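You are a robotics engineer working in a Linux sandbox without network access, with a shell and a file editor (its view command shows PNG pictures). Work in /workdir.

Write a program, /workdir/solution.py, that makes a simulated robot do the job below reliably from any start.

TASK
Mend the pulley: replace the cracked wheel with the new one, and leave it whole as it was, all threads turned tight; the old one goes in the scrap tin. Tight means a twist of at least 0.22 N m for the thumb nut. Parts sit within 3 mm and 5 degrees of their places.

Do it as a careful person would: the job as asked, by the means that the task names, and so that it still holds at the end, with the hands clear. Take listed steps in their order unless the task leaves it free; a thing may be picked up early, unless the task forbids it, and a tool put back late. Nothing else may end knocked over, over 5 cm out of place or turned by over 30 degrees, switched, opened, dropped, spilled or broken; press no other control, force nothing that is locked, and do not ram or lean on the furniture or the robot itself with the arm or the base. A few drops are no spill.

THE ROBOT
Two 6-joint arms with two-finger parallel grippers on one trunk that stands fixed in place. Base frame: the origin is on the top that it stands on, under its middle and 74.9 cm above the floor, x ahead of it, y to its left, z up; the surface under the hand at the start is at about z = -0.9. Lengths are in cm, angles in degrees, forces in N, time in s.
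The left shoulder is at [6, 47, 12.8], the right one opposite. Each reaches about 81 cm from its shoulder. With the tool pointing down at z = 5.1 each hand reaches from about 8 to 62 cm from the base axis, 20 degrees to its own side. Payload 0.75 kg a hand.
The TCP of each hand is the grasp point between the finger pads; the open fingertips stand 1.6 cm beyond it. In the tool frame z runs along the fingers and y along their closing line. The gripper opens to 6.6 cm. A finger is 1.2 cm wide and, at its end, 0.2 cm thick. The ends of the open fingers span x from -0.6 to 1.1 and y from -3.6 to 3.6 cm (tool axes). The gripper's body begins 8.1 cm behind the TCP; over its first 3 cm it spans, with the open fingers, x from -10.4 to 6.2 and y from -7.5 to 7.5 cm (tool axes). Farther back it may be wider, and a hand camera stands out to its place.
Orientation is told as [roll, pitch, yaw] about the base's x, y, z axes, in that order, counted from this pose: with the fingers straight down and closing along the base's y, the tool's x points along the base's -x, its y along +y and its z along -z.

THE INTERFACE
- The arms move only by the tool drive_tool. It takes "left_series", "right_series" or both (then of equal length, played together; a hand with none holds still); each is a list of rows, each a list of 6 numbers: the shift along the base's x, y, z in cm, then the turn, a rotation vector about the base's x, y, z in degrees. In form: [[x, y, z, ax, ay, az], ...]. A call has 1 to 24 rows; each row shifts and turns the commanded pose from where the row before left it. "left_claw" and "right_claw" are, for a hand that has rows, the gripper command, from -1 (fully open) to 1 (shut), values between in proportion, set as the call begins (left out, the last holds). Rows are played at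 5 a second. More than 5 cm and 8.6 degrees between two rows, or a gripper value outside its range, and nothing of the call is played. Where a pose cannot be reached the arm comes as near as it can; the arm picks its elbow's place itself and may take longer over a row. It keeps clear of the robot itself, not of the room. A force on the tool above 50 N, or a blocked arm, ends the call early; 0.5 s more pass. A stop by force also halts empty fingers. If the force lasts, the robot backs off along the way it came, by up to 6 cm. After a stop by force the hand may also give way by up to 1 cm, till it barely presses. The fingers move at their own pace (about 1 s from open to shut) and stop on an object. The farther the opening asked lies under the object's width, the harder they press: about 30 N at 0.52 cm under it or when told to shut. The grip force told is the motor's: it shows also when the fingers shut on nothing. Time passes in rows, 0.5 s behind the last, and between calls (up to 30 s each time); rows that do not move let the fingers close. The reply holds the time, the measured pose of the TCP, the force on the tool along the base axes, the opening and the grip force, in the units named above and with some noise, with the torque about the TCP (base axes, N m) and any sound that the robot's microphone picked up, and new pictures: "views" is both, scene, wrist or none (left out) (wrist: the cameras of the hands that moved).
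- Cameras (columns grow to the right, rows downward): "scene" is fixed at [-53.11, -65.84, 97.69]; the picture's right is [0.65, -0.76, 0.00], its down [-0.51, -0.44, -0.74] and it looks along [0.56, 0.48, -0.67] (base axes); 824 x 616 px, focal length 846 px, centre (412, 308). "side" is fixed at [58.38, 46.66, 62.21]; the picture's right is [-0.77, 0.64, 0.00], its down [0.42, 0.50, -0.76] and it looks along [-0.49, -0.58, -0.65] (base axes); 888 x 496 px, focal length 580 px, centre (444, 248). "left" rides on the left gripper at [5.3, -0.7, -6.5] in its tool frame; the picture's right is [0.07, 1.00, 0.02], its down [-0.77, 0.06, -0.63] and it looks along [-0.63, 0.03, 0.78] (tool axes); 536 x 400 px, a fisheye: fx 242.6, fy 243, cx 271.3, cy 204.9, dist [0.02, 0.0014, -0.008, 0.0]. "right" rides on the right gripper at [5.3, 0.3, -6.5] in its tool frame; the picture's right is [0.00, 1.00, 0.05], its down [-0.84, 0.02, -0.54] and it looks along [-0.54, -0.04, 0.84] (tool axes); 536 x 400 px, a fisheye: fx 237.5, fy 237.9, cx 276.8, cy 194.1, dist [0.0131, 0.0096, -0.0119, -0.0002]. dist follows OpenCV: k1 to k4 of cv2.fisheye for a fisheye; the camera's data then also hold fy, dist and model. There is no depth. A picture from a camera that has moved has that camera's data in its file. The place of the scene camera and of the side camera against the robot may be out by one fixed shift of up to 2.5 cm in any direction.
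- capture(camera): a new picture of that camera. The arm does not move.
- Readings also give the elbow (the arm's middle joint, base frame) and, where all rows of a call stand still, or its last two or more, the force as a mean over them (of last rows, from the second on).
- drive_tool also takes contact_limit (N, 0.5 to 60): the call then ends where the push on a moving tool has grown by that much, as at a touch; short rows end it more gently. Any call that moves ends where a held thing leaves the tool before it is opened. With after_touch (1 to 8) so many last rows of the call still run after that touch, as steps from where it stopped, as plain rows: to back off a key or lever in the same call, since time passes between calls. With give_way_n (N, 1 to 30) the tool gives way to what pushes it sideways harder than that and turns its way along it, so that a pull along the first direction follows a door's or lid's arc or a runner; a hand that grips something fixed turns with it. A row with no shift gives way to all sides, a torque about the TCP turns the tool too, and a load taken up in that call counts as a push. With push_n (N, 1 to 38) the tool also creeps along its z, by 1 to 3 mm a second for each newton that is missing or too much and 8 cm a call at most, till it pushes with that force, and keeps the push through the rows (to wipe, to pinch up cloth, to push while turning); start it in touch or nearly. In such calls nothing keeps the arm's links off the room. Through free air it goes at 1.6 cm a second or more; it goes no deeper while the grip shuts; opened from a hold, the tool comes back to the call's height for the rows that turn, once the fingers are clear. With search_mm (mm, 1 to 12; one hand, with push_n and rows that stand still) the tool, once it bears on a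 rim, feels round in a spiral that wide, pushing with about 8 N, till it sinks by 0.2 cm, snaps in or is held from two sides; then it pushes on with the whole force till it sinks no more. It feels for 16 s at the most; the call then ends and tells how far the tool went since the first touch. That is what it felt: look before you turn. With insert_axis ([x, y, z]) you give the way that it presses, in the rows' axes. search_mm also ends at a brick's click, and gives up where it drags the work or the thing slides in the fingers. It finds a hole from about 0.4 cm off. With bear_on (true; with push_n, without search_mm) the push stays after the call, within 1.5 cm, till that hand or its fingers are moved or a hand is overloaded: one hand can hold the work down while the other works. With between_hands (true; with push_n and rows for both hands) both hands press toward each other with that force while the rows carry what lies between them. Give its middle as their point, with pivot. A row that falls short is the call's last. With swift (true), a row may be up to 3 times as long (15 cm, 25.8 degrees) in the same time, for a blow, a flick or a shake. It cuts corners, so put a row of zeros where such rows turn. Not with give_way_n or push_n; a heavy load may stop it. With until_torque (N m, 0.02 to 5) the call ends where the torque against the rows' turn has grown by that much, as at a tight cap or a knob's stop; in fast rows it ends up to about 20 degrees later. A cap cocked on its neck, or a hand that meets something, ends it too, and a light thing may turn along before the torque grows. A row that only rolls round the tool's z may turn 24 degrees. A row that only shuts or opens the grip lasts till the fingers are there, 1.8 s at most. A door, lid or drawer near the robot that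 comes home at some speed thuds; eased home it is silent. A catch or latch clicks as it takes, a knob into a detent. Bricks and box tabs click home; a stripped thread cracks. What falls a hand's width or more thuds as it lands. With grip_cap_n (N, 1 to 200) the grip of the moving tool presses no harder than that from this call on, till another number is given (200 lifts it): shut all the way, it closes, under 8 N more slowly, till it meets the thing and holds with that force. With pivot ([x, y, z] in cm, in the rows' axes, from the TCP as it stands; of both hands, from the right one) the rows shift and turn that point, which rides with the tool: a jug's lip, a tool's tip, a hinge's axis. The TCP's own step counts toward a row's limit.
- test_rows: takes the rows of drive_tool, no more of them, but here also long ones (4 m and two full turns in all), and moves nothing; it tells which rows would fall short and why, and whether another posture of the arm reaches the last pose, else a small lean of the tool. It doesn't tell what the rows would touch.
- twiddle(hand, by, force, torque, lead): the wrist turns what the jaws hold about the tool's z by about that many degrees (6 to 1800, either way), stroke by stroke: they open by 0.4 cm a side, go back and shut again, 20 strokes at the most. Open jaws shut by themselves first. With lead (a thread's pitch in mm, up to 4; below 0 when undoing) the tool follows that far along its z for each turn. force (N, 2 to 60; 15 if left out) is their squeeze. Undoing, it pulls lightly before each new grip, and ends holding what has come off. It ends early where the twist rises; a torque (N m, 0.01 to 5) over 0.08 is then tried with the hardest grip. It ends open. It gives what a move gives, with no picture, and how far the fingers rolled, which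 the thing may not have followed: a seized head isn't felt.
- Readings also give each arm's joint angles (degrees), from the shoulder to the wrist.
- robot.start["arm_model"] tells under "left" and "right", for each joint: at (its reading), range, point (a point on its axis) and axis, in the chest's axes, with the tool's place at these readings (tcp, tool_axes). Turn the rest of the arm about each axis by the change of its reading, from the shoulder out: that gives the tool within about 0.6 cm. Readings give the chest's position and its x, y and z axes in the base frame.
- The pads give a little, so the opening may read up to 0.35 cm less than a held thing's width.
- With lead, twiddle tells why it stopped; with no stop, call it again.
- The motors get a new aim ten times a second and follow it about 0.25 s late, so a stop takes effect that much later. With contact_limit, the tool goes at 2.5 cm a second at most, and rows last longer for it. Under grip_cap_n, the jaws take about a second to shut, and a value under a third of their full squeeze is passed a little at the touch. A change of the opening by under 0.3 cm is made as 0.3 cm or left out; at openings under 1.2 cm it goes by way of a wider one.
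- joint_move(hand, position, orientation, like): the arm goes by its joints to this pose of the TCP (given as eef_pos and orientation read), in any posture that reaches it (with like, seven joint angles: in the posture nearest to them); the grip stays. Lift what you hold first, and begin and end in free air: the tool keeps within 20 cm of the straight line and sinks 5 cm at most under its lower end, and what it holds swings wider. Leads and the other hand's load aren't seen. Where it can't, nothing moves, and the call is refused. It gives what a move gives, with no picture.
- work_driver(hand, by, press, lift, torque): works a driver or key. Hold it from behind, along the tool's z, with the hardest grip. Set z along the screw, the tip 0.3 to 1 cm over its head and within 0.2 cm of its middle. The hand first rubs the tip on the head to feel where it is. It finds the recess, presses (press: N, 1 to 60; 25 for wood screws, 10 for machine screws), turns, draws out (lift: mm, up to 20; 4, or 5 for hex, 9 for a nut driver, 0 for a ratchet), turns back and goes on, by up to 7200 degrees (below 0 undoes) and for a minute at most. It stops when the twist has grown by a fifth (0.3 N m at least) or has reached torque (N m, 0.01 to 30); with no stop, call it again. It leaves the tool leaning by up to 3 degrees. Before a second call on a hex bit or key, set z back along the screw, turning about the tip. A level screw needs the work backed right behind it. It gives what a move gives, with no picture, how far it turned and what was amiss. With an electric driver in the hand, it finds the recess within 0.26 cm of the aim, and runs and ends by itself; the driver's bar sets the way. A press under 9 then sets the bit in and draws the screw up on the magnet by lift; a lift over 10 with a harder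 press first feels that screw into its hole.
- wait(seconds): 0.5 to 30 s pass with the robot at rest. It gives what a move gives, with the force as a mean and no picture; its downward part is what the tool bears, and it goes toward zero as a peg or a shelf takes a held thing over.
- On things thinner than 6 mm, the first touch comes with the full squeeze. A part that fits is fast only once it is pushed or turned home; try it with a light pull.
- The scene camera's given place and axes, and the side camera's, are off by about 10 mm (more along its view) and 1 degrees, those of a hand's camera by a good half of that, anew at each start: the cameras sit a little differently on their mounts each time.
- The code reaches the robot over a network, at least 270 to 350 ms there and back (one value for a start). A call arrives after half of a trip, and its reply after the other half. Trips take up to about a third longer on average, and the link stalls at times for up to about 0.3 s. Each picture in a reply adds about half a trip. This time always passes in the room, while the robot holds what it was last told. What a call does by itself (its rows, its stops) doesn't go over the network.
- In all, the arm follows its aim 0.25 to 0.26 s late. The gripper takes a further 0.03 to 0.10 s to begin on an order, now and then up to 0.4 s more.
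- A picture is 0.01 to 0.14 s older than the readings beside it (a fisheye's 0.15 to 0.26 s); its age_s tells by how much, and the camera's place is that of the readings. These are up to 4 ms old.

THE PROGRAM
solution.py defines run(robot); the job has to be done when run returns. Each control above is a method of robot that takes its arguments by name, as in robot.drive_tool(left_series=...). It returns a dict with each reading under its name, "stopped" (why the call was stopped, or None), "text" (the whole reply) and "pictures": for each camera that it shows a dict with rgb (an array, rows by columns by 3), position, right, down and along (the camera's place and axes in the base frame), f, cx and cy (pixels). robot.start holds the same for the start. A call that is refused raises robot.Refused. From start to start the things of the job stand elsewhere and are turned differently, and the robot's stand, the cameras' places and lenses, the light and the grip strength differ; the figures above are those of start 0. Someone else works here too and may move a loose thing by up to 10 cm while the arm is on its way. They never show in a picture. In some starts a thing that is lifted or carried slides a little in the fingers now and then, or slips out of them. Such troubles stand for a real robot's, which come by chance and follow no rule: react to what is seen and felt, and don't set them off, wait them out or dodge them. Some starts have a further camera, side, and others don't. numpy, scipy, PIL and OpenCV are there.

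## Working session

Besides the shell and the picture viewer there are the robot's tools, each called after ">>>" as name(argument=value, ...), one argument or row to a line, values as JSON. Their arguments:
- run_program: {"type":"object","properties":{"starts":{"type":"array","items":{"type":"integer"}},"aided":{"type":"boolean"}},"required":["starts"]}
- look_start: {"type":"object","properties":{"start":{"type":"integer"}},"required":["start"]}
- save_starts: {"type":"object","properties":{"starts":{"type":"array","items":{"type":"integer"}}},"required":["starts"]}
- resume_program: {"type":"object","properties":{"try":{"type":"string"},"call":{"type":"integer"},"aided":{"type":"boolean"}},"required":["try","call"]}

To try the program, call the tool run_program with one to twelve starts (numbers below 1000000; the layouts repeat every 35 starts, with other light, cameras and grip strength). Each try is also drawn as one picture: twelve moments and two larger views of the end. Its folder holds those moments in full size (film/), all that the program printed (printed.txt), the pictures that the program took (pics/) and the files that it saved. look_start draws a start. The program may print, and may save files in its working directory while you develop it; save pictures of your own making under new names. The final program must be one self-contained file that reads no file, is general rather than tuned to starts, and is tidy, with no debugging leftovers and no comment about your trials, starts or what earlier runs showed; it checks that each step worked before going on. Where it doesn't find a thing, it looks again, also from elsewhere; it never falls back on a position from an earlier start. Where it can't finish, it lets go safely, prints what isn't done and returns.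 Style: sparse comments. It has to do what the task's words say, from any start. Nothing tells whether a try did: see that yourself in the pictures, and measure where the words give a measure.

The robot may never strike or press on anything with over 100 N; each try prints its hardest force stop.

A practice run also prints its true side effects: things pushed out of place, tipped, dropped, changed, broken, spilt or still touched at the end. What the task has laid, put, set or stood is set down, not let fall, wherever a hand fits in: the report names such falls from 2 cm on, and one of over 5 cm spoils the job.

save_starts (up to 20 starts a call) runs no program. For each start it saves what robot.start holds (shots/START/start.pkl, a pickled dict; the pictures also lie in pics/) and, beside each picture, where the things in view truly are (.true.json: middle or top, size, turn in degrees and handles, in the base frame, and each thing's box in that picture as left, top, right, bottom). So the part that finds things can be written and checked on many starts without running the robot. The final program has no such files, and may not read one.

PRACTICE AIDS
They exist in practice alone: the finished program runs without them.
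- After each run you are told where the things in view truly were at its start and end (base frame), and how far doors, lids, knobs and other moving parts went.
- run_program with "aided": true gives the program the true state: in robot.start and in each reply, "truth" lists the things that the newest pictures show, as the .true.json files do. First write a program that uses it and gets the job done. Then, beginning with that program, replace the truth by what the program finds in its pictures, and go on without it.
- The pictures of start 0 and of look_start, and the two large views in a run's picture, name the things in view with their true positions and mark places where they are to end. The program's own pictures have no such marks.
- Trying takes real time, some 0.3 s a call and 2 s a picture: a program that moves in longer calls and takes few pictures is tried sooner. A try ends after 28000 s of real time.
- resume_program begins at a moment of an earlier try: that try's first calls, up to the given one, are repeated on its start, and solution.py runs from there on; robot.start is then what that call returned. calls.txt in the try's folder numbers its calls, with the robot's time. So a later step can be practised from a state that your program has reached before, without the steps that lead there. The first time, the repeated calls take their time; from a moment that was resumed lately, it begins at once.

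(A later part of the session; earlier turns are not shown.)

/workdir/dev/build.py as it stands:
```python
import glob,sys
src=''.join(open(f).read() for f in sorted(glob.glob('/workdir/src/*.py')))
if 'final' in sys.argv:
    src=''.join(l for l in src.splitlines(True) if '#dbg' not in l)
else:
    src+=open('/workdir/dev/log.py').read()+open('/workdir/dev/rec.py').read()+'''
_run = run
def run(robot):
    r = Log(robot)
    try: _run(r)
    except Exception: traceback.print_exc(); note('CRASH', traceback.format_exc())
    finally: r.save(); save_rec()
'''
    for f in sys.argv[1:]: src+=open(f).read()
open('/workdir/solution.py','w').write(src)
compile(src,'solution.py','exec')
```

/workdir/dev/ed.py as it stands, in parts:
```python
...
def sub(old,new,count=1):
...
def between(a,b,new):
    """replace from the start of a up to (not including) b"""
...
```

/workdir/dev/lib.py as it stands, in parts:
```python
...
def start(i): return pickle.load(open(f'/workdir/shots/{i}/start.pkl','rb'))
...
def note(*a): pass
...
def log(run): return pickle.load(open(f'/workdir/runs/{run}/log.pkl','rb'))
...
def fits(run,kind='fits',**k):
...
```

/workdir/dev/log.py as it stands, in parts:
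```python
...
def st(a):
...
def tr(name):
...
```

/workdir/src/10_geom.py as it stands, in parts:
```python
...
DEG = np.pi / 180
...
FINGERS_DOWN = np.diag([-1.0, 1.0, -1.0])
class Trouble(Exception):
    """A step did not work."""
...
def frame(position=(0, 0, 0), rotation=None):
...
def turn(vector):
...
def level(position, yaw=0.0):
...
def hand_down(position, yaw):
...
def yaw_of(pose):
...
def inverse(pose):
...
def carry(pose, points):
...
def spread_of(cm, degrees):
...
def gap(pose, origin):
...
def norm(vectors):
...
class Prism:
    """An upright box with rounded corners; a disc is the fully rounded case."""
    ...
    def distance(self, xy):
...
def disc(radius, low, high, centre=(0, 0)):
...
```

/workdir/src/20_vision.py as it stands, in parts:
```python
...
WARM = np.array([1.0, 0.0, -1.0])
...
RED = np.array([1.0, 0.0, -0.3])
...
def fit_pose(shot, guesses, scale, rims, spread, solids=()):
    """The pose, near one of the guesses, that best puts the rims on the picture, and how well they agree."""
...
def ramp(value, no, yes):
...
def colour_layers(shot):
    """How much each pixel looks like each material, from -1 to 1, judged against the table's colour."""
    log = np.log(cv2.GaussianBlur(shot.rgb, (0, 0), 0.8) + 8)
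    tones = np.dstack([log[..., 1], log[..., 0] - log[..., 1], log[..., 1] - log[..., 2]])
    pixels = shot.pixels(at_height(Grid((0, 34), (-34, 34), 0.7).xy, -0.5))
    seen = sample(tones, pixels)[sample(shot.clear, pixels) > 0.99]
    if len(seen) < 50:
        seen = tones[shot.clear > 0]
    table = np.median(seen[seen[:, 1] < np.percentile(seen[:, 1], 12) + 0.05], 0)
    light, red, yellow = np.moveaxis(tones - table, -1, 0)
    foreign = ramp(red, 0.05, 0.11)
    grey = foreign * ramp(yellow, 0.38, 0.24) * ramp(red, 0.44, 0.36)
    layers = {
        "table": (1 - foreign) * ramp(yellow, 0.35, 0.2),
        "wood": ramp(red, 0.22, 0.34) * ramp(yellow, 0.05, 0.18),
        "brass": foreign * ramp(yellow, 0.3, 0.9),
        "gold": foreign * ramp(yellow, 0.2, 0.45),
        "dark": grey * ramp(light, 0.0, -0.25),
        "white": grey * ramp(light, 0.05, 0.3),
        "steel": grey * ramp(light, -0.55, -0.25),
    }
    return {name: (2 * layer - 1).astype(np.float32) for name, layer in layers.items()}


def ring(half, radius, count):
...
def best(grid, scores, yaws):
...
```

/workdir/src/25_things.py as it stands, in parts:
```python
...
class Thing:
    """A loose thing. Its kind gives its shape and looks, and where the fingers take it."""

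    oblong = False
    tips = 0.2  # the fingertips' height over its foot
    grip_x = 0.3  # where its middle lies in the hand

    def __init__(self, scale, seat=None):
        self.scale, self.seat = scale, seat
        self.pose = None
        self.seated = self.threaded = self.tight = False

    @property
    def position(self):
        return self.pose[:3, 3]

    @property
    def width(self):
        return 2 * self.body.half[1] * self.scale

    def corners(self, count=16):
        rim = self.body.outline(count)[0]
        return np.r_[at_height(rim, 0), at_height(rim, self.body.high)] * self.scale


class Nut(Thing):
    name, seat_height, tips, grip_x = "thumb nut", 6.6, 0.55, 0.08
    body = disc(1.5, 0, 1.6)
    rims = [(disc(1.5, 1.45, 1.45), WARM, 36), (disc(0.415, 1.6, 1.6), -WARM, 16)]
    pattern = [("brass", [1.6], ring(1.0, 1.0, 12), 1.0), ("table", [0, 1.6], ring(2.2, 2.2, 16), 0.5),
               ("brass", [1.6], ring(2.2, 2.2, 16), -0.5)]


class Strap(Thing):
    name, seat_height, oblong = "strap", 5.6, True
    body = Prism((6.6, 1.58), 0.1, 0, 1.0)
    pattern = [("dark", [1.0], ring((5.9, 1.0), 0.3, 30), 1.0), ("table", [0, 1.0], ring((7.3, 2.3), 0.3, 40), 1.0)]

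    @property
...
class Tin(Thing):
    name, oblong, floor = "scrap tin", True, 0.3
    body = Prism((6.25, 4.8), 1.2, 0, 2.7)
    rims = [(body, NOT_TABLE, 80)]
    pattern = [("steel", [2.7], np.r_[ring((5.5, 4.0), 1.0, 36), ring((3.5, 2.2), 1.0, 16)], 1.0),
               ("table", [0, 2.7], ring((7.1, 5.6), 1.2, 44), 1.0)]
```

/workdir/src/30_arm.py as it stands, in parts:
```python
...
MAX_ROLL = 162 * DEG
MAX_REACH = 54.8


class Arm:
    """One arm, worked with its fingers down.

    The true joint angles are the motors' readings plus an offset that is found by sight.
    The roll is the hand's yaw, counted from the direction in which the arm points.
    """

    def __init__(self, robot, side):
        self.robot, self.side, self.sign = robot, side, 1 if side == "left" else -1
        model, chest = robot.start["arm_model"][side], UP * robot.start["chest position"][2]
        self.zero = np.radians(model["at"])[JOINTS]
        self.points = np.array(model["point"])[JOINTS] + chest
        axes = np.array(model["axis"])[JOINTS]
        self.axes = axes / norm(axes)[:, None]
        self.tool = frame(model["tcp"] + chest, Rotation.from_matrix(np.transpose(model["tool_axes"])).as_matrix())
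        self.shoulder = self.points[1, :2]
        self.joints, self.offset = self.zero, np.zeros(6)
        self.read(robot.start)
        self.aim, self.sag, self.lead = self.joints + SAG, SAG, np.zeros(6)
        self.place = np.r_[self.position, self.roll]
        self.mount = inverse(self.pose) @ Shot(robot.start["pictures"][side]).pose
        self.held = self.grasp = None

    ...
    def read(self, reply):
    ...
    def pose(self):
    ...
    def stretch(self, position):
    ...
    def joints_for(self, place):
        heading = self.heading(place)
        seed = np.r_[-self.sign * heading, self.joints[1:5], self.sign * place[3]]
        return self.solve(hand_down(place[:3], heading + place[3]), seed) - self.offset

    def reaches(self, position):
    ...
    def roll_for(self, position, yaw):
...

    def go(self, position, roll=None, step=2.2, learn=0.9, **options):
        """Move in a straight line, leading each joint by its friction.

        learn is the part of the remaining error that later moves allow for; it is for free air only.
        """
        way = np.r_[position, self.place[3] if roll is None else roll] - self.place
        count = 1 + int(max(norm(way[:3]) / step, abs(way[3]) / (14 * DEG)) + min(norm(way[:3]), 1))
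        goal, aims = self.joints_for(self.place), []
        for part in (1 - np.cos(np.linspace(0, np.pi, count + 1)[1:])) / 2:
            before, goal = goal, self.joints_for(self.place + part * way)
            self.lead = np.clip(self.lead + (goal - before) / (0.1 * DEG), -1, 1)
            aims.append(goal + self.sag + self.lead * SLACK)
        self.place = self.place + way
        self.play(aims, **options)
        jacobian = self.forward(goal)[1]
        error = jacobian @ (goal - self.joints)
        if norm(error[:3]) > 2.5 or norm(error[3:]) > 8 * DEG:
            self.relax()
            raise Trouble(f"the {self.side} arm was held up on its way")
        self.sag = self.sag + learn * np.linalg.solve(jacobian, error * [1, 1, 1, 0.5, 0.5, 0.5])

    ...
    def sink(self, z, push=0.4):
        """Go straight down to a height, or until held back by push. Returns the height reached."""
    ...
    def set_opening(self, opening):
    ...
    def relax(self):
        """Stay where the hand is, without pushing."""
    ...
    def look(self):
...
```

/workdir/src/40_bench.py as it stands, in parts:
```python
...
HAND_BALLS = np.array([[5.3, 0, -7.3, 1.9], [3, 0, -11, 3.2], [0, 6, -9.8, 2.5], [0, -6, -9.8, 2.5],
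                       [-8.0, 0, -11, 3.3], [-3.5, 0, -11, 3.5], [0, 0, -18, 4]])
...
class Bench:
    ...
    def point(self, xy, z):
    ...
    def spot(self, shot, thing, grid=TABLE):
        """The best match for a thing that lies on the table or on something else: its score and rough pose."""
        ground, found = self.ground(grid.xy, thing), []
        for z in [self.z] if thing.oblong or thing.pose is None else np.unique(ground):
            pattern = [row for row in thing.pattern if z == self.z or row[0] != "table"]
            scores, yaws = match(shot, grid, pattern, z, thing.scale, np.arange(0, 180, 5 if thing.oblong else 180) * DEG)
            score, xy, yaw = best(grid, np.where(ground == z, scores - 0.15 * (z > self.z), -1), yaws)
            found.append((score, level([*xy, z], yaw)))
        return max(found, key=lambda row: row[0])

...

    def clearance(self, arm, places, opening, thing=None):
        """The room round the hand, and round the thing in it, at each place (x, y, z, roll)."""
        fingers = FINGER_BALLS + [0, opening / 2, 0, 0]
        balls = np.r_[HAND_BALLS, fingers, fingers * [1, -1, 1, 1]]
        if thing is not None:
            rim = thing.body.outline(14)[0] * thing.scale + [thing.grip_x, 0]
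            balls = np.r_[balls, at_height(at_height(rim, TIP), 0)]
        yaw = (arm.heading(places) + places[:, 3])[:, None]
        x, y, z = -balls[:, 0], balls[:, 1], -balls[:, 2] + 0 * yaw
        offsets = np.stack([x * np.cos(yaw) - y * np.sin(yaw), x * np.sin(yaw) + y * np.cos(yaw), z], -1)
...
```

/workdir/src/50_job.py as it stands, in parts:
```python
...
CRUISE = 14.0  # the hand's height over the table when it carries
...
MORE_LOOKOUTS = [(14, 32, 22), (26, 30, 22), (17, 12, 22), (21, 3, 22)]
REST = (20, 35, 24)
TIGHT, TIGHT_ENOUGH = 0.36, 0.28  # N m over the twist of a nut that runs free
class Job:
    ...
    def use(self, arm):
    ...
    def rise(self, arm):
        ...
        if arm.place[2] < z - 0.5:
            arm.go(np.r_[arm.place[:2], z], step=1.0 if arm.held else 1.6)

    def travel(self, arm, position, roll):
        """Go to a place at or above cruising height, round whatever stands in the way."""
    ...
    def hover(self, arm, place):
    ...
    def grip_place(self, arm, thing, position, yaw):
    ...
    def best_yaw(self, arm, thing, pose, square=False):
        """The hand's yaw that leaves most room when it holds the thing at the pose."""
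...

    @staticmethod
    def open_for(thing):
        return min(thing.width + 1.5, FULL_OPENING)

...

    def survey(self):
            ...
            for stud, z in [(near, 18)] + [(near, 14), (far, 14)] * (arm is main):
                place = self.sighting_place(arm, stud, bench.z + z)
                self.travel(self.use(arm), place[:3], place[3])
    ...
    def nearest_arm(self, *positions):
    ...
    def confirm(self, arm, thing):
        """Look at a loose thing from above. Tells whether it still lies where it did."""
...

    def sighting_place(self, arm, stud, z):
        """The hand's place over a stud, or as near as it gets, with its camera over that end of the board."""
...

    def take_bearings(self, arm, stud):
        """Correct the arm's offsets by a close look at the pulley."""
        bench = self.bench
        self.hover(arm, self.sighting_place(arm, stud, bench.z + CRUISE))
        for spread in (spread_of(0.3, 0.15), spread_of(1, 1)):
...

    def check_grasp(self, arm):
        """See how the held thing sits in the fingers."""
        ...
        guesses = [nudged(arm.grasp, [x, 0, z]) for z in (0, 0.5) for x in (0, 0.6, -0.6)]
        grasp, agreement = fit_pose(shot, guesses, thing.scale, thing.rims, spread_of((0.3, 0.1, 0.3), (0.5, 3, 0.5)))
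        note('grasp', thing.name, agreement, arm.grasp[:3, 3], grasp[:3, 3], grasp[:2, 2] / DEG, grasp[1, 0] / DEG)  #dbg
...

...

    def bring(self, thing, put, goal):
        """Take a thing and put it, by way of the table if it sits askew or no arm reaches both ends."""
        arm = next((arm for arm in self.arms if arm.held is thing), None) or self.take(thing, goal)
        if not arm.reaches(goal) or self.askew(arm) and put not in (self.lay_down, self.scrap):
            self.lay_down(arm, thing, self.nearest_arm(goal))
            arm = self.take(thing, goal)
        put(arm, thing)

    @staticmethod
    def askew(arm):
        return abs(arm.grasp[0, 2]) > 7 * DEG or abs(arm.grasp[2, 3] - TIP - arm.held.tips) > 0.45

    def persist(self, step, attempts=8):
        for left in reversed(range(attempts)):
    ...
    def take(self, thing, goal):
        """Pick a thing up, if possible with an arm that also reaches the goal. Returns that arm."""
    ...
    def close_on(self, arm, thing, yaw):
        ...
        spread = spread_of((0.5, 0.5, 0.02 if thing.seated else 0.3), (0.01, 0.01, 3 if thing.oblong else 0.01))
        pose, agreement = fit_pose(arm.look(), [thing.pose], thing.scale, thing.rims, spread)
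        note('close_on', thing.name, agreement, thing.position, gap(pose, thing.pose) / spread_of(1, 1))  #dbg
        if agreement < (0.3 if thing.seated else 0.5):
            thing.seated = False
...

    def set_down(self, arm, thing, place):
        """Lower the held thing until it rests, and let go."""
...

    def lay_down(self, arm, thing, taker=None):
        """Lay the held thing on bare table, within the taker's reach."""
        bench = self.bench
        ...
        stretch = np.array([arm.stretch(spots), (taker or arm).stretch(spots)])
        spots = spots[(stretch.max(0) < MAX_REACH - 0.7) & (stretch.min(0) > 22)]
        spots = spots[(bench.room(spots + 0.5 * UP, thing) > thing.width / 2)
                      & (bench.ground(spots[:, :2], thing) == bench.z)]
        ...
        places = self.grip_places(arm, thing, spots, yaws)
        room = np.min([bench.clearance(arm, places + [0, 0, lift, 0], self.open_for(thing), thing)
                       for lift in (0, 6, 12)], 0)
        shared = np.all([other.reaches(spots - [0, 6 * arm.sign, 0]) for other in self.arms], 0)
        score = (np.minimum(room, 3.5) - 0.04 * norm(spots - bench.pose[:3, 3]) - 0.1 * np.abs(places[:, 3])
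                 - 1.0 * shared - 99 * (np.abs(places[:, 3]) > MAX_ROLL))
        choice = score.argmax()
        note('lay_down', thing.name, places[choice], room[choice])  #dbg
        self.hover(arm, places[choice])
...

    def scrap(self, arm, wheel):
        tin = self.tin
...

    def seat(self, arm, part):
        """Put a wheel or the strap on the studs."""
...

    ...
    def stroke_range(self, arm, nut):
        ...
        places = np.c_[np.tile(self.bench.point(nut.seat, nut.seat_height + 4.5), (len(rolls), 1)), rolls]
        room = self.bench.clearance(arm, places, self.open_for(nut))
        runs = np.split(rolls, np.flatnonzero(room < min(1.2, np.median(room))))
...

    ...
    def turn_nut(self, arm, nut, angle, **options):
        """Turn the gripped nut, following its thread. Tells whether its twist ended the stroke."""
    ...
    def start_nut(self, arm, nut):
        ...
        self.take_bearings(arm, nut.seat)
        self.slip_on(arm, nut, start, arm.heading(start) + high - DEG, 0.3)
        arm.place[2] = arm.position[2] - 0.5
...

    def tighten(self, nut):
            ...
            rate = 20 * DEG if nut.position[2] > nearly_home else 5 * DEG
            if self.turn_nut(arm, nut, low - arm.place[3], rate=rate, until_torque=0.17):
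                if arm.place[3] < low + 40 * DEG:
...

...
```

```bash
cd /workdir && cp -r src /tmp/src_013 && python - <<'EOF'
exec(open('/workdir/dev/ed.py').read())
# vision
sub('''    grey = foreign''','''    ridges = cv2.dilate(cv2.morphologyEx(log[..., 0], cv2.MORPH_TOPHAT, np.ones((9, 9))), np.ones((5, 5)))
    grey = foreign''')
sub('''        "gold": foreign * ramp(yellow, 0.2, 0.45),
''','')
sub('''        "steel": grey * ramp(light, -0.55, -0.25),
''','''        "steel": grey * ramp(light, -0.55, -0.25),
        "glint": ramp(ridges, 0.08, 0.25),
''')
between('''    name, oblong, floor = "scrap tin"''',None,'''    name, oblong, sure, floor = "scrap tin", True, 0.5, 0.3
    body = Prism((6.25, 4.8), 1.2, 0, 2.7)
    rims = [(Prism((6.25, 4.8), 1.2, 2.7, 2.7), RED, 80)]
    pattern = [("steel", [2.7], ring((5.3, 3.9), 1.0, 36), 1.0), ("table", [2.7], ring((5.7, 4.2), 1.0, 36), -0.5),
               ("glint", [2.7], ring((6.1, 4.65), 1.2, 60), 1.0),
               ("table", [0, 2.7], ring((7.1, 5.6), 1.2, 44), 1.0), ("steel", [2.7], ring((7.3, 5.8), 1.2, 44), -0.5)]
''')
sub('''    oblong = False
''','''    oblong = False
    sure = 0.7  # a match of its pattern that needs no further proof
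''')
sub('''self.seated = self.threaded = self.tight = False

''','''self.seated = self.threaded = self.tight = self.upside_down = False

''')
sub('''    rims = [(disc(1.5, 1.45, 1.45), WARM, 36), (disc(0.415, 1.6, 1.6), -WARM, 16)]
''','')
sub('''ring(2.2, 2.2, 16), -0.5)]
''','''ring(2.2, 2.2, 16), -0.5)]

    @property
    def rims(self):
        """Its knurl lies over a collar. Between the fingers its sides look dark, and so narrower."""
        half, knurl = (1.51, 1.45) if self.pose is None else (1.49, 1.49), 1.05 if self.upside_down else 1.47
        return [(Prism(half, half[1], knurl, knurl), WARM, 36), (disc(0.42, 1.6, 1.6), -WARM, 24)]
''')
sub('''np.where(ground == z, scores - 0.15 * (z > self.z), -1), yaws)''','''np.where(there, scores - 0.15 * (z > self.z), -1), yaws)''')
sub('''            score, xy, yaw = best(grid, np.where(there''','''            there = ground < z + 2.2 if thing.oblong else ground == z
            score, xy, yaw = best(grid, np.where(there''')
# arm lean
sub('''MAX_REACH = 54.8
''','''MAX_REACH = 54.8
PINCH = np.array([0.25, 0.0, 1.0])  # the middle of the pads' ends, in tool axes


def leaning(angle):
    rotation = turn([0, angle, 0])
    return frame(PINCH - rotation @ PINCH, rotation)
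''')
sub('''    The roll is the hand's yaw, counted from the direction in which the arm points.
''','''    The roll is the hand's yaw, counted from the direction in which the arm points.
    The place is the TCP's position and the roll, as they would be without a lean.
''')
sub('''self.joints, self.offset = self.zero, np.zeros(6)''','''self.joints, self.offset, self.lean = self.zero, np.zeros(6), 0.0''')
sub('''        return self.pose[:3, 3]

    @property
    def roll''','''        return (self.pose @ leaning(-self.lean))[:3, 3]

    @property
    def roll''')
sub('''hand_down(place[:3], heading + place[3]), seed)''','''hand_down(place[:3], heading + place[3]) @ leaning(self.lean), seed)''')
sub('''roll=None, step=2.2, learn=0.9, **options):''','''roll=None, lean=None, step=2.2, learn=0.9, **options):''')
sub('''        count = 1 + int(max(norm(way[:3]) / step, abs(way[3]) / (14 * DEG)) + min(norm(way[:3]), 1))
''','''        leans = [self.lean, self.lean if lean is None else lean]
        count = 1 + int(max(norm(way[:3]) / step, abs(way[3]) / (14 * DEG), np.ptp(leans) / (4 * DEG))
                        + min(norm(way[:3]), 1))
''')
sub('''            before, goal = goal,''','''            self.lean = np.interp(part, [0, 1], leans)
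            before, goal = goal,''')
sub('''opening, thing=None):
        """The room''','''opening, thing=None, lean=0.0):
        """The room''')
sub('''        if thing is not None:
            rim =''','''        balls[:, :3] = carry(leaning(lean), balls[:, :3])
        if thing is not None:
            rim =''')
sub('''arm.go(np.r_[arm.place[:2], z], step=1.0''','''arm.go(np.r_[arm.place[:2], z], lean=0.0, step=1.0''')
sub('''REST = (''','''LEANS = (36 * DEG, -44 * DEG)  # as far as the hand can lean either way with its fingertips at the table
REST = (''')
# job
between('''    def sighting_place''','''    def take_bearings''','''    def viewpoint(self, arm, xy, height, yaw):
        """The hand's place at a height over the table, or the nearest that it reaches."""
        limit = MAX_REACH - 0.6 * (height - CRUISE)
        position = np.r_[arm.shoulder + (xy - arm.shoulder) * min(1, limit / arm.stretch(xy)), self.bench.z + height]
        return np.r_[position, np.clip(arm.roll_for(position, yaw), -MAX_ROLL, MAX_ROLL)]

    def sighting_place(self, arm, stud, height=CRUISE):
        """The hand's place over a stud, with its camera over that end of the board."""
        yaw = yaw_of(self.bench.pose) + np.pi * (stud[0] > 0)
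        return self.viewpoint(arm, self.bench.point(stud, 0)[:2], height, yaw)

''')
sub('''self.sighting_place(arm, stud, bench.z + CRUISE)''','''self.sighting_place(arm, stud)''')
sub('''self.sighting_place(arm, stud, bench.z + z)''','''self.sighting_place(arm, stud, z)''')
between('''        grasp, agreement = fit_pose(shot, guesses, thing.scale, thing.rims, spread_of((0.3, 0.1''','''    @staticmethod
    def grips''','''        for tilt in (4, 0.1):
            grasp, agreement = fit_pose(shot, guesses, thing.scale, thing.rims,
                                        spread_of((0.3, 0.1, 0.3), (0.5, tilt, 0.5)))
            note('grasp', thing.name, agreement, arm.grasp[:3, 3], grasp[:3, 3], grasp[:2, 2] / DEG, grasp[1, 0] / DEG)  #dbg
            if agreement > 0.45:
                arm.grasp = grasp
            if thing.oblong or abs(grasp[0, 2]) > 3 * DEG:
                break
            guesses = [frame(arm.grasp[:3, 3], FINGERS_DOWN)]  # a slighter tilt cannot be told from none

''')
between('''    def bring(self''','''    @staticmethod
    def askew''','''    def bring(self, thing, put, goal):
        """Take a thing and put it, by way of the table if it needs another grip or the other arm."""
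        for _ in range(5):
            arm = next((arm for arm in self.arms if arm.held is thing), None) or self.take(thing, goal)
            if thing.upside_down:
                self.turn_over(arm, thing)
            elif not arm.reaches(goal) or self.askew(arm) and put not in (self.lay_down, self.scrap):
                self.lay_down(arm, thing, self.nearest_arm(goal))
            else:
                return put(arm, thing)
        raise Trouble(f"no good grip on the {thing.name}")

''')
sub('''        pose, agreement = fit_pose(arm.look(), [thing.pose], thing.scale, thing.rims, spread)
        note('close_on', thing.name, agreement, thing.position, gap(pose, thing.pose) / spread_of(1, 1))  #dbg
''','''        shot, fits = arm.look(), []
        for thing.upside_down in (False, True) if isinstance(thing, Nut) and not thing.seated else (False,):
            fits.append((*fit_pose(shot, [thing.pose], thing.scale, thing.rims, spread), thing.upside_down))
        pose, agreement, thing.upside_down = max(fits, key=lambda row: row[1])
        note('close_on', thing.name, np.array([row[1] for row in fits]), thing.position, gap(pose, thing.pose) / spread_of(1, 1))  #dbg
''')
sub('''    def lay_down(self, arm, thing, taker=None):
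        """Lay the held thing on bare table, within the taker's reach."""''','''    def lay_down(self, arm, thing, taker=None, leans=()):
        """Lay the held thing on bare table, within the taker's reach and where the hand has room to lean."""''')
sub('''        spots = spots[(stretch.max(0) < MAX_REACH - 0.7) & (stretch.min(0) > 22)]
''','''        near, far = (29, 42) if leans else (22, MAX_REACH - 0.7)
        spots = spots[(stretch.min(0) > near) & (stretch.max(0) < far)]
''')
sub('''        room = np.min([bench.clearance(arm, places + [0, 0, lift, 0], self.open_for(thing), thing)
                       for lift in (0, 6, 12)], 0)
''','''        opening = self.open_for(thing)
        room = np.min([bench.clearance(arm, places + [0, 0, lift, 0], opening, thing) for lift in (0, 6, 12)]
                      + [bench.clearance(arm, places, opening, thing, lean) for lean in leans], 0)
''')
sub('''- 1.0 * shared - 99''','''- 1.0 * shared - 0.1 * np.maximum(10 - spots[:, 0], 0) - 99''')
between('''    def scrap(self''','''    def seat(self''','''    def turn_over(self, arm, nut):
        """Turn a nut right side up, first onto its rim and then onto its collar."""
        self.lay_down(arm, nut, leans=LEANS)
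        x, y, z = carry(level(nut.position, yaw_of(arm.pose)), PINCH)
        for middle in (0.6 * nut.scale, nut.width / 2):
            arm.go([x, y, z + 3.5])
            arm.go([x, y, z + 3.5], lean=LEANS[0])
            arm.go([x, y, z + 2.2], step=0.5)
            arm.sink(z + middle, push=0.25)
            arm.look(); note('flip', arm.position - [x, y, z], st(arm), tr('thumb nut'))  #dbg
            arm.set_opening(0)
            if not self.grips(arm, nut):
                raise Trouble("the fingers missed the nut")
            arm.go([x, y, z + 3.5], step=0.6)
            arm.go([x, y, z + 3.5], lean=LEANS[1])
            arm.go([x, y, z + 2.6], step=0.5)
            arm.sink(z, push=0.25)
            arm.relax()
            arm.set_opening(self.open_for(nut))
            arm.look(); note('flipped', arm.position - [x, y, z], st(arm), tr('thumb nut'))  #dbg
        self.rise(arm)

    def find_tin(self, arm):
        """Look into the tin, past what the hand holds."""
        for _ in range(3):
            heading = arm.heading(self.tin.position)
            place = self.viewpoint(arm, carry(level(self.tin.position, heading), [4, 0, 0])[:2], 20, heading)
            self.travel(self.use(arm), place[:3], place[3])
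            if self.confirm(arm, self.tin):
                return
            if not arm.reaches(self.tin.position):
                raise Trouble("the tin is out of this arm's reach")
        raise Trouble("the tin is not where it was last seen")

    def scrap(self, arm, wheel):
        self.find_tin(arm)
        floor = level([*self.tin.position[:2], self.bench.z + Tin.floor], yaw_of(self.tin.pose))
        yaw = self.best_yaw(arm, wheel, floor)
        self.hover(arm, self.grip_place(arm, wheel, floor[:3, 3], yaw))
        self.check_grasp(arm)
        self.set_down(arm, wheel, self.grip_place(arm, wheel, floor[:3, 3], yaw))
        self.confirm(arm, wheel)
        self.find_tin(arm)
        x, y, z = carry(inverse(self.tin.pose), wheel.position)
        if Tin.body.distance(np.array([x, y])) > -1.5 or z > 1:
            raise Trouble("the cracked wheel is not in the tin")

''')
sub('''        room = self.bench.clearance(arm, places, self.open_for(nut))''','''        room = self.bench.clearance(arm, places, self.open_for(nut), nut)''')
sub('''            if self.turn_nut(arm, nut, low - arm.place[3], rate=rate, until_torque=0.17):''','''            if running[-1] > TIGHT_ENOUGH or self.turn_nut(arm, nut, low - arm.place[3], rate=rate, until_torque=0.17):''')
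sub('''arm.heading(start) + high - DEG, 0.3)''','''arm.heading(start) + high - DEG, 0.25)''')
EOF
python dev/build.py; python - <<'EOF'
exec(open('/workdir/dev/lib.py').read())
class R: pass
r=R();r.start=start(0);a=Arm(r,'left')
a.joints=a.joints_for(np.array([26,20,2,0.]))
for rr in (29,33,37,42):
  for roll in (0,45,90,135):
    out=[]
    for L in (0,)+LEANS:
        a.lean=L
        try: out.append((a.joints_for(np.array([6+rr*.6,47-rr*.8,1.5,roll*DEG]))/DEG).round())
        except Trouble: out.append('x')
    print(rr,roll,*out)
for L in LEANS:
    b=carry(leaning(L),HAND_BALLS[:,:3]);print(1.0+0.7-b[:,2]-HAND_BALLS[:,3])
EOF
```

```text
29 0 [ 53.   3. 131.  -0.  46.  -0.] [ 53.  26. 105.  -0.  85.  -0.] [ 53.  -7. 163.  -0. -21.  -0.]
29 45 [ 53.   3. 131.   0.  46.  45.] [ 40.  23. 111.  19.  78.  23.] [ 82.   3. 150. -77.  43. 140.]
29 90 [ 53.   3. 131.   0.  46.  90.] [ 30.  13. 128.  38.  61.  41.] [ 80.  17. 126. -42.  67. 144.]
29 135 [ 53.   3. 131.   0.  46. 135.] [ 30.   0. 148.  66.  37.  55.] [ 68.  28. 107. -21.  86. 159.]
33 0 [ 53.   9. 123.  -0.  48.  -0.] [53. 32. 94. -0. 90. -0.] [ 53.  -1. 155.  -0. -19.  -0.]
33 45 [ 53.   9. 123.   0.  48.  45.] [ 41.  28. 101.  19.  82.  25.] [ 78.   8. 142. -77.  42. 135.]
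33 90 [ 53.   9. 123.   0.  48.  90.] [ 33.  18. 119.  38.  63.  45.] [ 77.  22. 118. -43.  69. 140.]
33 135 [ 53.   9. 123.   0.  48. 135.] [ 33.   6. 140.  65.  36.  60.] [ 67.  33.  96. -21.  90. 156.]
37 0 [ 53.  15. 114.  -0.  51.  -0.] [53. 39. 82. -0. 96. -0.] [ 53.   4. 148.  -0. -16.  -0.]
37 45 [ 53.  15. 114.   0.  51.  45.] [42. 34. 90. 19. 87. 28.] [ 74.  12. 135. -76.  41. 130.]
37 90 [ 53.  15. 114.   0.  51.  90.] [ 35.  23. 110.  38.  65.  49.] [ 75.  26. 109. -43.  71. 136.]
37 135 [ 53.  15. 114.   0.  51. 135.] [ 36.  11. 132.  62.  36.  66.] [ 65.  39.  85. -22.  95. 153.]
42 0 [ 53.  23. 101.  -0.  56.  -0.] [ 53.  48.  63.  -0. 105.  -0.] [ 53.  11. 137.  -0. -12.  -0.]
42 45 [ 53.  23. 101.   0.  56.  45.] [43. 43. 74. 20. 94. 31.] [ 71.  18. 124. -73.  40. 123.]
42 90 [ 53.  23. 101.   0.  56.  90.] [37. 30. 98. 37. 68. 54.] [ 72.  33.  96. -43.  74. 130.]
42 135 [ 53.  23. 101.   0.  56. 135.] [ 39.  17. 121.  58.  37.  74.] [ 64.  48.  67. -23. 102. 149.]
[ 8.48  8.82  6.79  6.79  2.26  4.7  11.92]
[ 1.26  4.22  6.14  6.14 11.76  8.44 10.54]
```

```bash
cd /workdir && python - <<'EOF'
exec(open('/workdir/dev/ed.py').read())
sub('''(29, 42) if leans''','''(26, 45) if leans''')
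sub('''        choice = score.argmax()
        note('lay_down''','''        if leans:  # in the arm's own plane the wrist would pass its dead point
            score -= 99 * (np.abs(np.abs(places[:, 3]) - 95 * DEG) > 35 * DEG)
        choice = score.argmax()
        note('lay_down''')
EOF
cat > dev/e4.py <<'EOF'

_take = Job.take
def take(self, thing, goal):
    arm = _take(self, thing, goal)
    if thing is self.nuts[0] and not hasattr(self, 'faked') and round(self.robot.start['left_eef_pos'][0] * 100) % 2 == 0:
        self.faked = thing.upside_down = True
    return arm
Job.take = take
EOF
python dev/build.py dev/e4.py; python - <<'EOF'
exec(open('/workdir/dev/lib.py').read())
print([i for i in range(35) if round(start(i)['left_eef_pos'][0]*100)%2==0])
EOF
```

```text
[0, 2, 3, 5, 6, 7, 14, 17, 20, 21, 22, 23, 25, 28, 29, 31, 32, 34]
```

>>> run_program(
  starts=[0,1,2,4,5,6,7,8,20,24],
  aided=true,
)

```text
start 0: the program ran to its end; ended at 1223 s after 703 calls; force stops 0; side effects: none; picture: runs/014_start0/film.png
truly, at the start (base frame, cm): wheel middle [18.5, 4.8, 3.9], turned -97.0 degrees; wheel middle [2.1, -14.7, -0.2], turned -59.0 degrees; pulley strap middle [18.0, 0.2, 5.4], turned -97.0 degrees; thumb nut middle [18.5, 4.8, 6.8], turned -97.0 degrees; thumb nut middle [17.4, -4.3, 6.8], turned -97.0 degrees; cracked wheel middle [17.4, -4.3, 3.9], turned -97.0 degrees; scrap tin top [14.3, -25.1, -0.6], turned -7.0 degrees; leaflet middle [45.5, 0.9, 12.6], turned -109.0 degrees; scrap tin middle [14.3, -25.1, 0.4], turned -7.0 degrees
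truly, at the end (base frame, cm): wheel middle [18.5, 4.8, 3.9], turned -97.0 degrees; wheel middle [17.5, -4.3, 3.9], turned -115.0 degrees; pulley strap middle [17.9, 0.2, 5.4], turned -97.0 degrees; thumb nut middle [18.5, 4.8, 6.8], turned 105.0 degrees; thumb nut middle [17.4, -4.3, 6.8], turned 136.0 degrees; cracked wheel middle [14.4, -25.0, 0.2], turned -127.0 degrees; scrap tin top [14.4, -24.8, -0.6], turned -7.0 degrees; scrap tin middle [14.4, -24.8, 0.4], turned -7.0 degrees; leaflet middle [46.2, 1.3, 12.6], turned -107.0 degrees
Trying again: the strap is not seen under the hand
The pulley is mended.

start 1: the program ran to its end; ended at 1177 s after 683 calls; force stops 0; side effects: none; picture: runs/014_start1/film.png
truly, at the start (base frame, cm): wheel middle [17.0, 8.2, 4.1], turned -90.0 degrees; wheel middle [10.5, -11.8, 0.4], turned -64.0 degrees; pulley strap middle [17.0, 4.1, 5.4], turned -90.0 degrees; thumb nut middle [17.0, 8.2, 6.6], turned -90.0 degrees; thumb nut middle [17.0, 0.0, 6.6], turned -90.0 degrees; cracked wheel middle [17.0, 0.0, 4.1], turned -90.0 degrees; scrap tin top [32.5, -26.3, 0.1], turned -66.0 degrees; leaflet middle [48.3, 10.4, 12.8], turned -99.0 degrees; scrap tin middle [32.5, -26.3, 1.1], turned -66.0 degrees
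truly, at the end (base frame, cm): wheel middle [17.0, 8.2, 4.1], turned -90.0 degrees; wheel middle [17.0, 0.1, 4.1], turned -38.0 degrees; pulley strap middle [16.9, 4.1, 5.4], turned -90.0 degrees; thumb nut middle [17.0, 8.2, 6.6], turned -44.0 degrees; thumb nut middle [17.0, 0.0, 6.6], turned 104.0 degrees; cracked wheel middle [32.2, -26.4, 0.8], turned -126.0 degrees; scrap tin top [32.5, -26.2, 0.1], turned -66.0 degrees; scrap tin middle [32.5, -26.2, 1.1], turned -66.0 degrees; leaflet middle [48.3, 10.4, 12.8], turned -99.0 degrees
Trying again: stopped in row 9 (left hand): the held thing left the tool; the commanded pose is now the measured one
Trying again: the left arm was held up on its way
Trying again: the thread did not take
Trying again: stopped in row 4 (left hand): the held thing left the tool; the commanded pose is now the measured one
Trying again: the fingers missed the nut
Trying again: the fingers missed the nut
Trying again: the fingers missed the nut
Trying again: the fingers missed the nut
The pulley is mended.

start 2: the program ran to its end; ended at 1455 s after 861 calls; force stops 0; side effects: none; picture: runs/014_start2/film.png
truly, at the start (base frame, cm): wheel middle [14.6, 12.0, 4.4], turned -84.0 degrees; wheel middle [5.5, -14.9, 0.2], turned 8.0 degrees; pulley strap middle [15.1, 7.3, 5.9], turned -84.0 degrees; thumb nut middle [14.6, 12.0, 7.3], turned -84.0 degrees; thumb nut middle [15.6, 2.6, 7.3], turned -84.0 degrees; cracked wheel middle [15.6, 2.6, 4.4], turned -84.0 degrees; scrap tin top [21.1, -17.2, -0.2], turned -115.0 degrees; leaflet middle [40.6, 0.8, 11.7], turned -78.0 degrees; scrap tin middle [21.1, -17.2, 0.8], turned -115.0 degrees
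truly, at the end (base frame, cm): wheel middle [14.6, 12.0, 4.4], turned -84.0 degrees; wheel middle [15.6, 2.6, 4.4], turned 25.0 degrees; pulley strap middle [15.1, 7.3, 5.9], turned -83.0 degrees; thumb nut middle [14.6, 12.0, 7.3], turned 30.0 degrees; thumb nut middle [15.6, 2.6, 7.3], turned 6.0 degrees; cracked wheel middle [21.4, -17.2, 0.6], turned -174.0 degrees; scrap tin top [21.1, -17.2, -0.2], turned -115.0 degrees; scrap tin middle [21.1, -17.2, 0.8], turned -115.0 degrees; leaflet middle [40.9, 0.0, 11.7], turned -78.0 degrees
Trying again: the fingers missed the nut
Trying again: the strap does not sit in its place
Trying again: the strap does not sit in its place
Trying again: the strap does not sit in its place
Trying again: the strap does not sit in its place
Trying again: the strap does not sit in its place
Trying again: the thumb nut is not seen under the hand
The pulley is mended.

start 4: the program ran to its end; ended at 339 s after 171 calls; force stops 0; side effects: pulley nut1 was turned back after it was tightened; picture: runs/014_start4/film.png
truly, at the start (base frame, cm): wheel middle [8.5, -13.1, 0.5], turned -122.0 degrees; wheel middle [16.6, -0.1, 4.1], turned -88.0 degrees; pulley strap middle [16.5, 4.0, 5.4], turned -88.0 degrees; thumb nut middle [16.4, 8.1, 6.6], turned -88.0 degrees; thumb nut middle [16.6, -0.1, 6.6], turned -88.0 degrees; cracked wheel middle [16.4, 8.1, 4.1], turned -88.0 degrees; scrap tin top [32.5, -24.1, 0.2], turned -85.0 degrees; leaflet middle [39.0, 17.0, 13.2], turned -102.0 degrees; scrap tin middle [32.5, -24.1, 1.1], turned -85.0 degrees
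truly, at the end (base frame, cm): wheel middle [8.5, -13.1, 0.5], turned -122.0 degrees; wheel middle [16.6, -0.1, 4.1], turned -88.0 degrees; pulley strap middle [16.5, 4.0, 5.4], turned -88.0 degrees; thumb nut middle [16.4, 8.1, 6.6], turned -88.0 degrees; thumb nut middle [16.6, -0.1, 7.3], turned 36.0 degrees; cracked wheel middle [16.4, 8.1, 4.1], turned -88.0 degrees; scrap tin top [32.5, -24.1, 0.2], turned -85.0 degrees; scrap tin middle [32.5, -24.1, 1.1], turned -85.0 degrees; leaflet middle [39.0, 17.0, 13.2], turned -102.0 degrees
Trying again: stopped in row 1 (left hand): the held thing left the tool; the commanded pose is now the measured one
Trying again: the fingers did not get round the nut
Trying again: the fingers did not get round the nut
Trying again: the fingers did not get round the nut
Trying again: the fingers did not get round the nut
Trying again: the fingers did not get round the nut
Trying again: the fingers did not get round the nut
Gave up: the fingers did not get round the nut. Not done: take the first nut off; take the second nut off; take the strap off; put the cracked wheel in the tin; fit the new wheel; put the strap back; screw the first nut tight; screw the second nut tight.

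start 5: the program ran to its end; ended at 1307 s after 745 calls; force stops 0; side effects: none; picture: runs/014_start5/film.png
truly, at the start (base frame, cm): wheel middle [8.4, -12.5, -0.2], turned -92.0 degrees; wheel middle [13.7, 5.6, 3.9], turned -85.0 degrees; pulley strap middle [13.4, 10.2, 5.4], turned -85.0 degrees; thumb nut middle [13.0, 14.8, 6.7], turned -85.0 degrees; thumb nut middle [13.7, 5.6, 6.7], turned -85.0 degrees; cracked wheel middle [13.0, 14.8, 3.9], turned -85.0 degrees; scrap tin top [19.8, -15.2, -0.6], turned -75.0 degrees; leaflet middle [42.6, 5.6, 13.1], turned -80.0 degrees; scrap tin middle [19.8, -15.2, 0.3], turned -75.0 degrees
truly, at the end (base frame, cm): wheel middle [13.0, 14.8, 3.9], turned 2.0 degrees; wheel middle [13.7, 5.6, 3.9], turned -85.0 degrees; pulley strap middle [13.3, 10.1, 5.4], turned -86.0 degrees; thumb nut middle [13.0, 14.8, 6.7], turned -58.0 degrees; thumb nut middle [13.7, 5.6, 6.7], turned -24.0 degrees; cracked wheel middle [19.9, -14.6, 0.2], turned -166.0 degrees; scrap tin top [19.8, -15.1, -0.6], turned -75.0 degrees; scrap tin middle [19.8, -15.1, 0.3], turned -75.0 degrees; leaflet middle [43.6, 4.9, 13.1], turned -81.0 degrees
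Trying again: the fingers missed the nut
Trying again: the fingers missed the thumb nut
The pulley is mended.

start 6: the program ran to its end; ended at 1402 s after 793 calls; force stops 0; side effects: none; picture: runs/014_start6/film.png
truly, at the start (base frame, cm): wheel middle [3.8, -14.3, 0.7], turned -138.0 degrees; wheel middle [17.4, -1.0, 4.4], turned -94.0 degrees; pulley strap middle [17.7, 3.2, 5.8], turned -94.0 degrees; thumb nut middle [18.0, 7.4, 7.1], turned -94.0 degrees; thumb nut middle [17.4, -1.0, 7.1], turned -94.0 degrees; cracked wheel middle [18.0, 7.4, 4.4], turned -94.0 degrees; scrap tin top [25.0, -22.1, 0.4], turned 102.0 degrees; leaflet middle [49.3, -8.2, 13.0], turned -103.0 degrees; scrap tin middle [25.0, -22.1, 1.3], turned 102.0 degrees
truly, at the end (base frame, cm): wheel middle [18.0, 7.4, 4.4], turned 57.0 degrees; wheel middle [17.4, -1.0, 4.4], turned -94.0 degrees; pulley strap middle [17.6, 3.3, 5.8], turned -94.0 degrees; thumb nut middle [18.0, 7.4, 7.1], turned -132.0 degrees; thumb nut middle [17.4, -1.0, 7.1], turned 153.0 degrees; cracked wheel middle [25.0, -21.9, 1.1], turned 33.0 degrees; scrap tin top [25.0, -22.0, 0.4], turned 102.0 degrees; scrap tin middle [25.0, -22.0, 1.3], turned 102.0 degrees; leaflet middle [49.3, -8.2, 13.0], turned -103.0 degrees
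Trying again: the fingers missed the nut
The pulley is mended.

start 7: the program ran to its end; ended at 1312 s after 758 calls; force stops 0; side effects: none; picture: runs/014_start7/film.png
truly, at the start (base frame, cm): wheel middle [16.8, 17.4, 4.1], turned -84.0 degrees; wheel middle [18.4, -7.6, 0.2], turned -33.0 degrees; pulley strap middle [17.3, 13.1, 5.6], turned -84.0 degrees; thumb nut middle [16.8, 17.4, 6.9], turned -84.0 degrees; thumb nut middle [17.7, 8.7, 6.9], turned -84.0 degrees; cracked wheel middle [17.7, 8.7, 4.1], turned -84.0 degrees; scrap tin top [26.7, -21.3, -0.2], turned -55.0 degrees; scrap tin middle [26.7, -21.3, 0.8], turned -55.0 degrees; leaflet middle [44.4, 12.0, 12.2], turned -89.0 degrees
truly, at the end (base frame, cm): wheel middle [16.8, 17.4, 4.1], turned -84.0 degrees; wheel middle [17.7, 8.7, 4.1], turned 114.0 degrees; pulley strap middle [17.2, 13.0, 5.6], turned -84.0 degrees; thumb nut middle [16.8, 17.4, 6.9], turned -112.0 degrees; thumb nut middle [17.7, 8.7, 6.9], turned -8.0 degrees; cracked wheel middle [26.5, -20.4, 0.6], turned 117.0 degrees; scrap tin top [26.7, -21.3, -0.2], turned -55.0 degrees; scrap tin middle [26.7, -21.3, 0.8], turned -55.0 degrees; leaflet middle [44.4, 12.0, 12.2], turned -89.0 degrees
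Trying again: the fingers missed the nut
Trying again: the thread did not take
Trying again: stopped in row 5 (left hand): the held thing left the tool; the commanded pose is now the measured one
The pulley is mended.

start 8: the program ran to its end; ended at 980 s after 536 calls; force stops 0; side effects: none; picture: runs/014_start8/film.png
truly, at the start (base frame, cm): wheel middle [13.5, 12.8, 4.7], turned -84.0 degrees; wheel middle [16.1, -21.0, 0.6], turned 107.0 degrees; pulley strap middle [14.0, 8.3, 6.2], turned -84.0 degrees; thumb nut middle [13.5, 12.8, 7.5], turned -84.0 degrees; thumb nut middle [14.5, 3.7, 7.5], turned -84.0 degrees; cracked wheel middle [14.5, 3.7, 4.7], turned -84.0 degrees; scrap tin top [1.6, -25.8, 0.2], turned 90.0 degrees; leaflet middle [46.0, 2.4, 12.7], turned -100.0 degrees; scrap tin middle [1.6, -25.8, 1.2], turned 90.0 degrees
truly, at the end (base frame, cm): wheel middle [13.5, 12.8, 4.7], turned -84.0 degrees; wheel middle [14.5, 3.7, 4.7], turned 144.0 degrees; pulley strap middle [14.0, 8.2, 6.2], turned -83.0 degrees; thumb nut middle [13.5, 12.8, 7.5], turned 13.0 degrees; thumb nut middle [14.5, 3.7, 7.5], turned 3.0 degrees; cracked wheel middle [1.9, -25.4, 1.0], turned -31.0 degrees; scrap tin top [1.5, -25.3, 0.2], turned 90.0 degrees; scrap tin middle [1.5, -25.3, 1.2], turned 90.0 degrees; leaflet middle [46.0, 2.4, 12.7], turned -100.0 degrees
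Trying again: the fingers did not get round the cracked wheel
Trying again: the fingers did not get round the cracked wheel
Trying again: the new wheel is not seen under the hand
Trying again: the fingers did not get round the nut
The pulley is mended.

start 20: the program ran to its end; ended at 956 s after 515 calls; force stops 0; side effects: none; picture: runs/014_start20/film.png
truly, at the start (base frame, cm): wheel middle [24.0, -7.0, -0.1], turned -55.0 degrees; wheel middle [10.9, -6.2, 3.5], turned 84.0 degrees; pulley strap middle [10.4, -10.3, 4.9], turned 84.0 degrees; thumb nut middle [10.0, -14.3, 6.1], turned 84.0 degrees; thumb nut middle [10.9, -6.2, 6.1], turned 84.0 degrees; cracked wheel middle [10.0, -14.3, 3.5], turned 84.0 degrees; scrap tin top [13.3, 19.2, -0.4], turned -7.0 degrees; scrap tin middle [13.3, 19.2, 0.6], turned -7.0 degrees
truly, at the end (base frame, cm): wheel middle [24.0, -7.0, -0.1], turned -55.0 degrees; wheel middle [10.9, -6.2, 3.5], turned 84.0 degrees; pulley strap middle [25.5, 2.8, -0.3], turned 129.0 degrees; thumb nut middle [22.8, -15.9, 0.0], turned -6.0 degrees; thumb nut middle [22.3, -23.3, 0.0], turned -17.0 degrees; cracked wheel middle [27.8, 14.5, -0.1], turned 118.0 degrees; scrap tin top [13.3, 19.2, -0.4], turned -7.0 degrees; scrap tin middle [13.3, 19.2, 0.6], turned -7.0 degrees
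Trying again: the fingers missed the nut
Trying again: the tin is not where it was last seen
Trying again: the tin is not where it was last seen
Trying again: the tin is not where it was last seen
Trying again: the tin is not where it was last seen
Trying again: the tin is not where it was last seen
Trying again: the tin is not where it was last seen
Trying again: the tin is not where it was last seen
Gave up: the tin is not where it was last seen. Not done: put the cracked wheel in the tin; fit the new wheel; put the strap back; screw the first nut tight; screw the second nut tight.

start 24: the program ran to its end; ended at 584 s after 317 calls; force stops 0; side effects: none; picture: runs/014_start24/film.png
truly, at the start (base frame, cm): wheel middle [32.9, 26.4, -0.2], turned -118.0 degrees; wheel middle [15.6, 1.8, 4.0], turned 84.0 degrees; pulley strap middle [15.1, -2.9, 5.6], turned 84.0 degrees; thumb nut middle [14.6, -7.6, 6.9], turned 84.0 degrees; thumb nut middle [15.6, 1.8, 6.9], turned 84.0 degrees; cracked wheel middle [14.6, -7.6, 4.0], turned 84.0 degrees; scrap tin top [8.4, 31.3, -0.6], turned -173.0 degrees; scrap tin middle [8.4, 31.3, 0.4], turned -173.0 degrees
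truly, at the end (base frame, cm): wheel middle [32.9, 26.4, -0.2], turned -118.0 degrees; wheel middle [15.6, 1.8, 4.0], turned 84.0 degrees; pulley strap middle [29.3, -10.7, -0.4], turned 39.0 degrees; thumb nut middle [27.7, -1.8, -0.1], turned -57.0 degrees; thumb nut middle [31.6, 3.8, -0.1], turned 5.0 degrees; cracked wheel middle [15.1, 18.5, -0.2], turned 117.0 degrees; scrap tin top [8.4, 31.3, -0.6], turned -173.0 degrees; scrap tin middle [8.4, 31.3, 0.4], turned -173.0 degrees
Trying again: the left arm was held up on its way
Trying again: the left arm was held up on its way
Trying again: the cracked wheel met something before it was down
Trying again: the left arm was held up on its way
Trying again: the left arm was held up on its way
Trying again: the left arm was held up on its way
Trying again: the left arm was held up on its way
Gave up: the left arm was held up on its way. Not done: put the cracked wheel in the tin; fit the new wheel; put the strap back; screw the first nut tight; screw the second nut tight.
Trying again: the left arm was held up on its way
Trying again: the left arm was held up on its way
The hands could not be cleared: the left arm was held up on its way
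```

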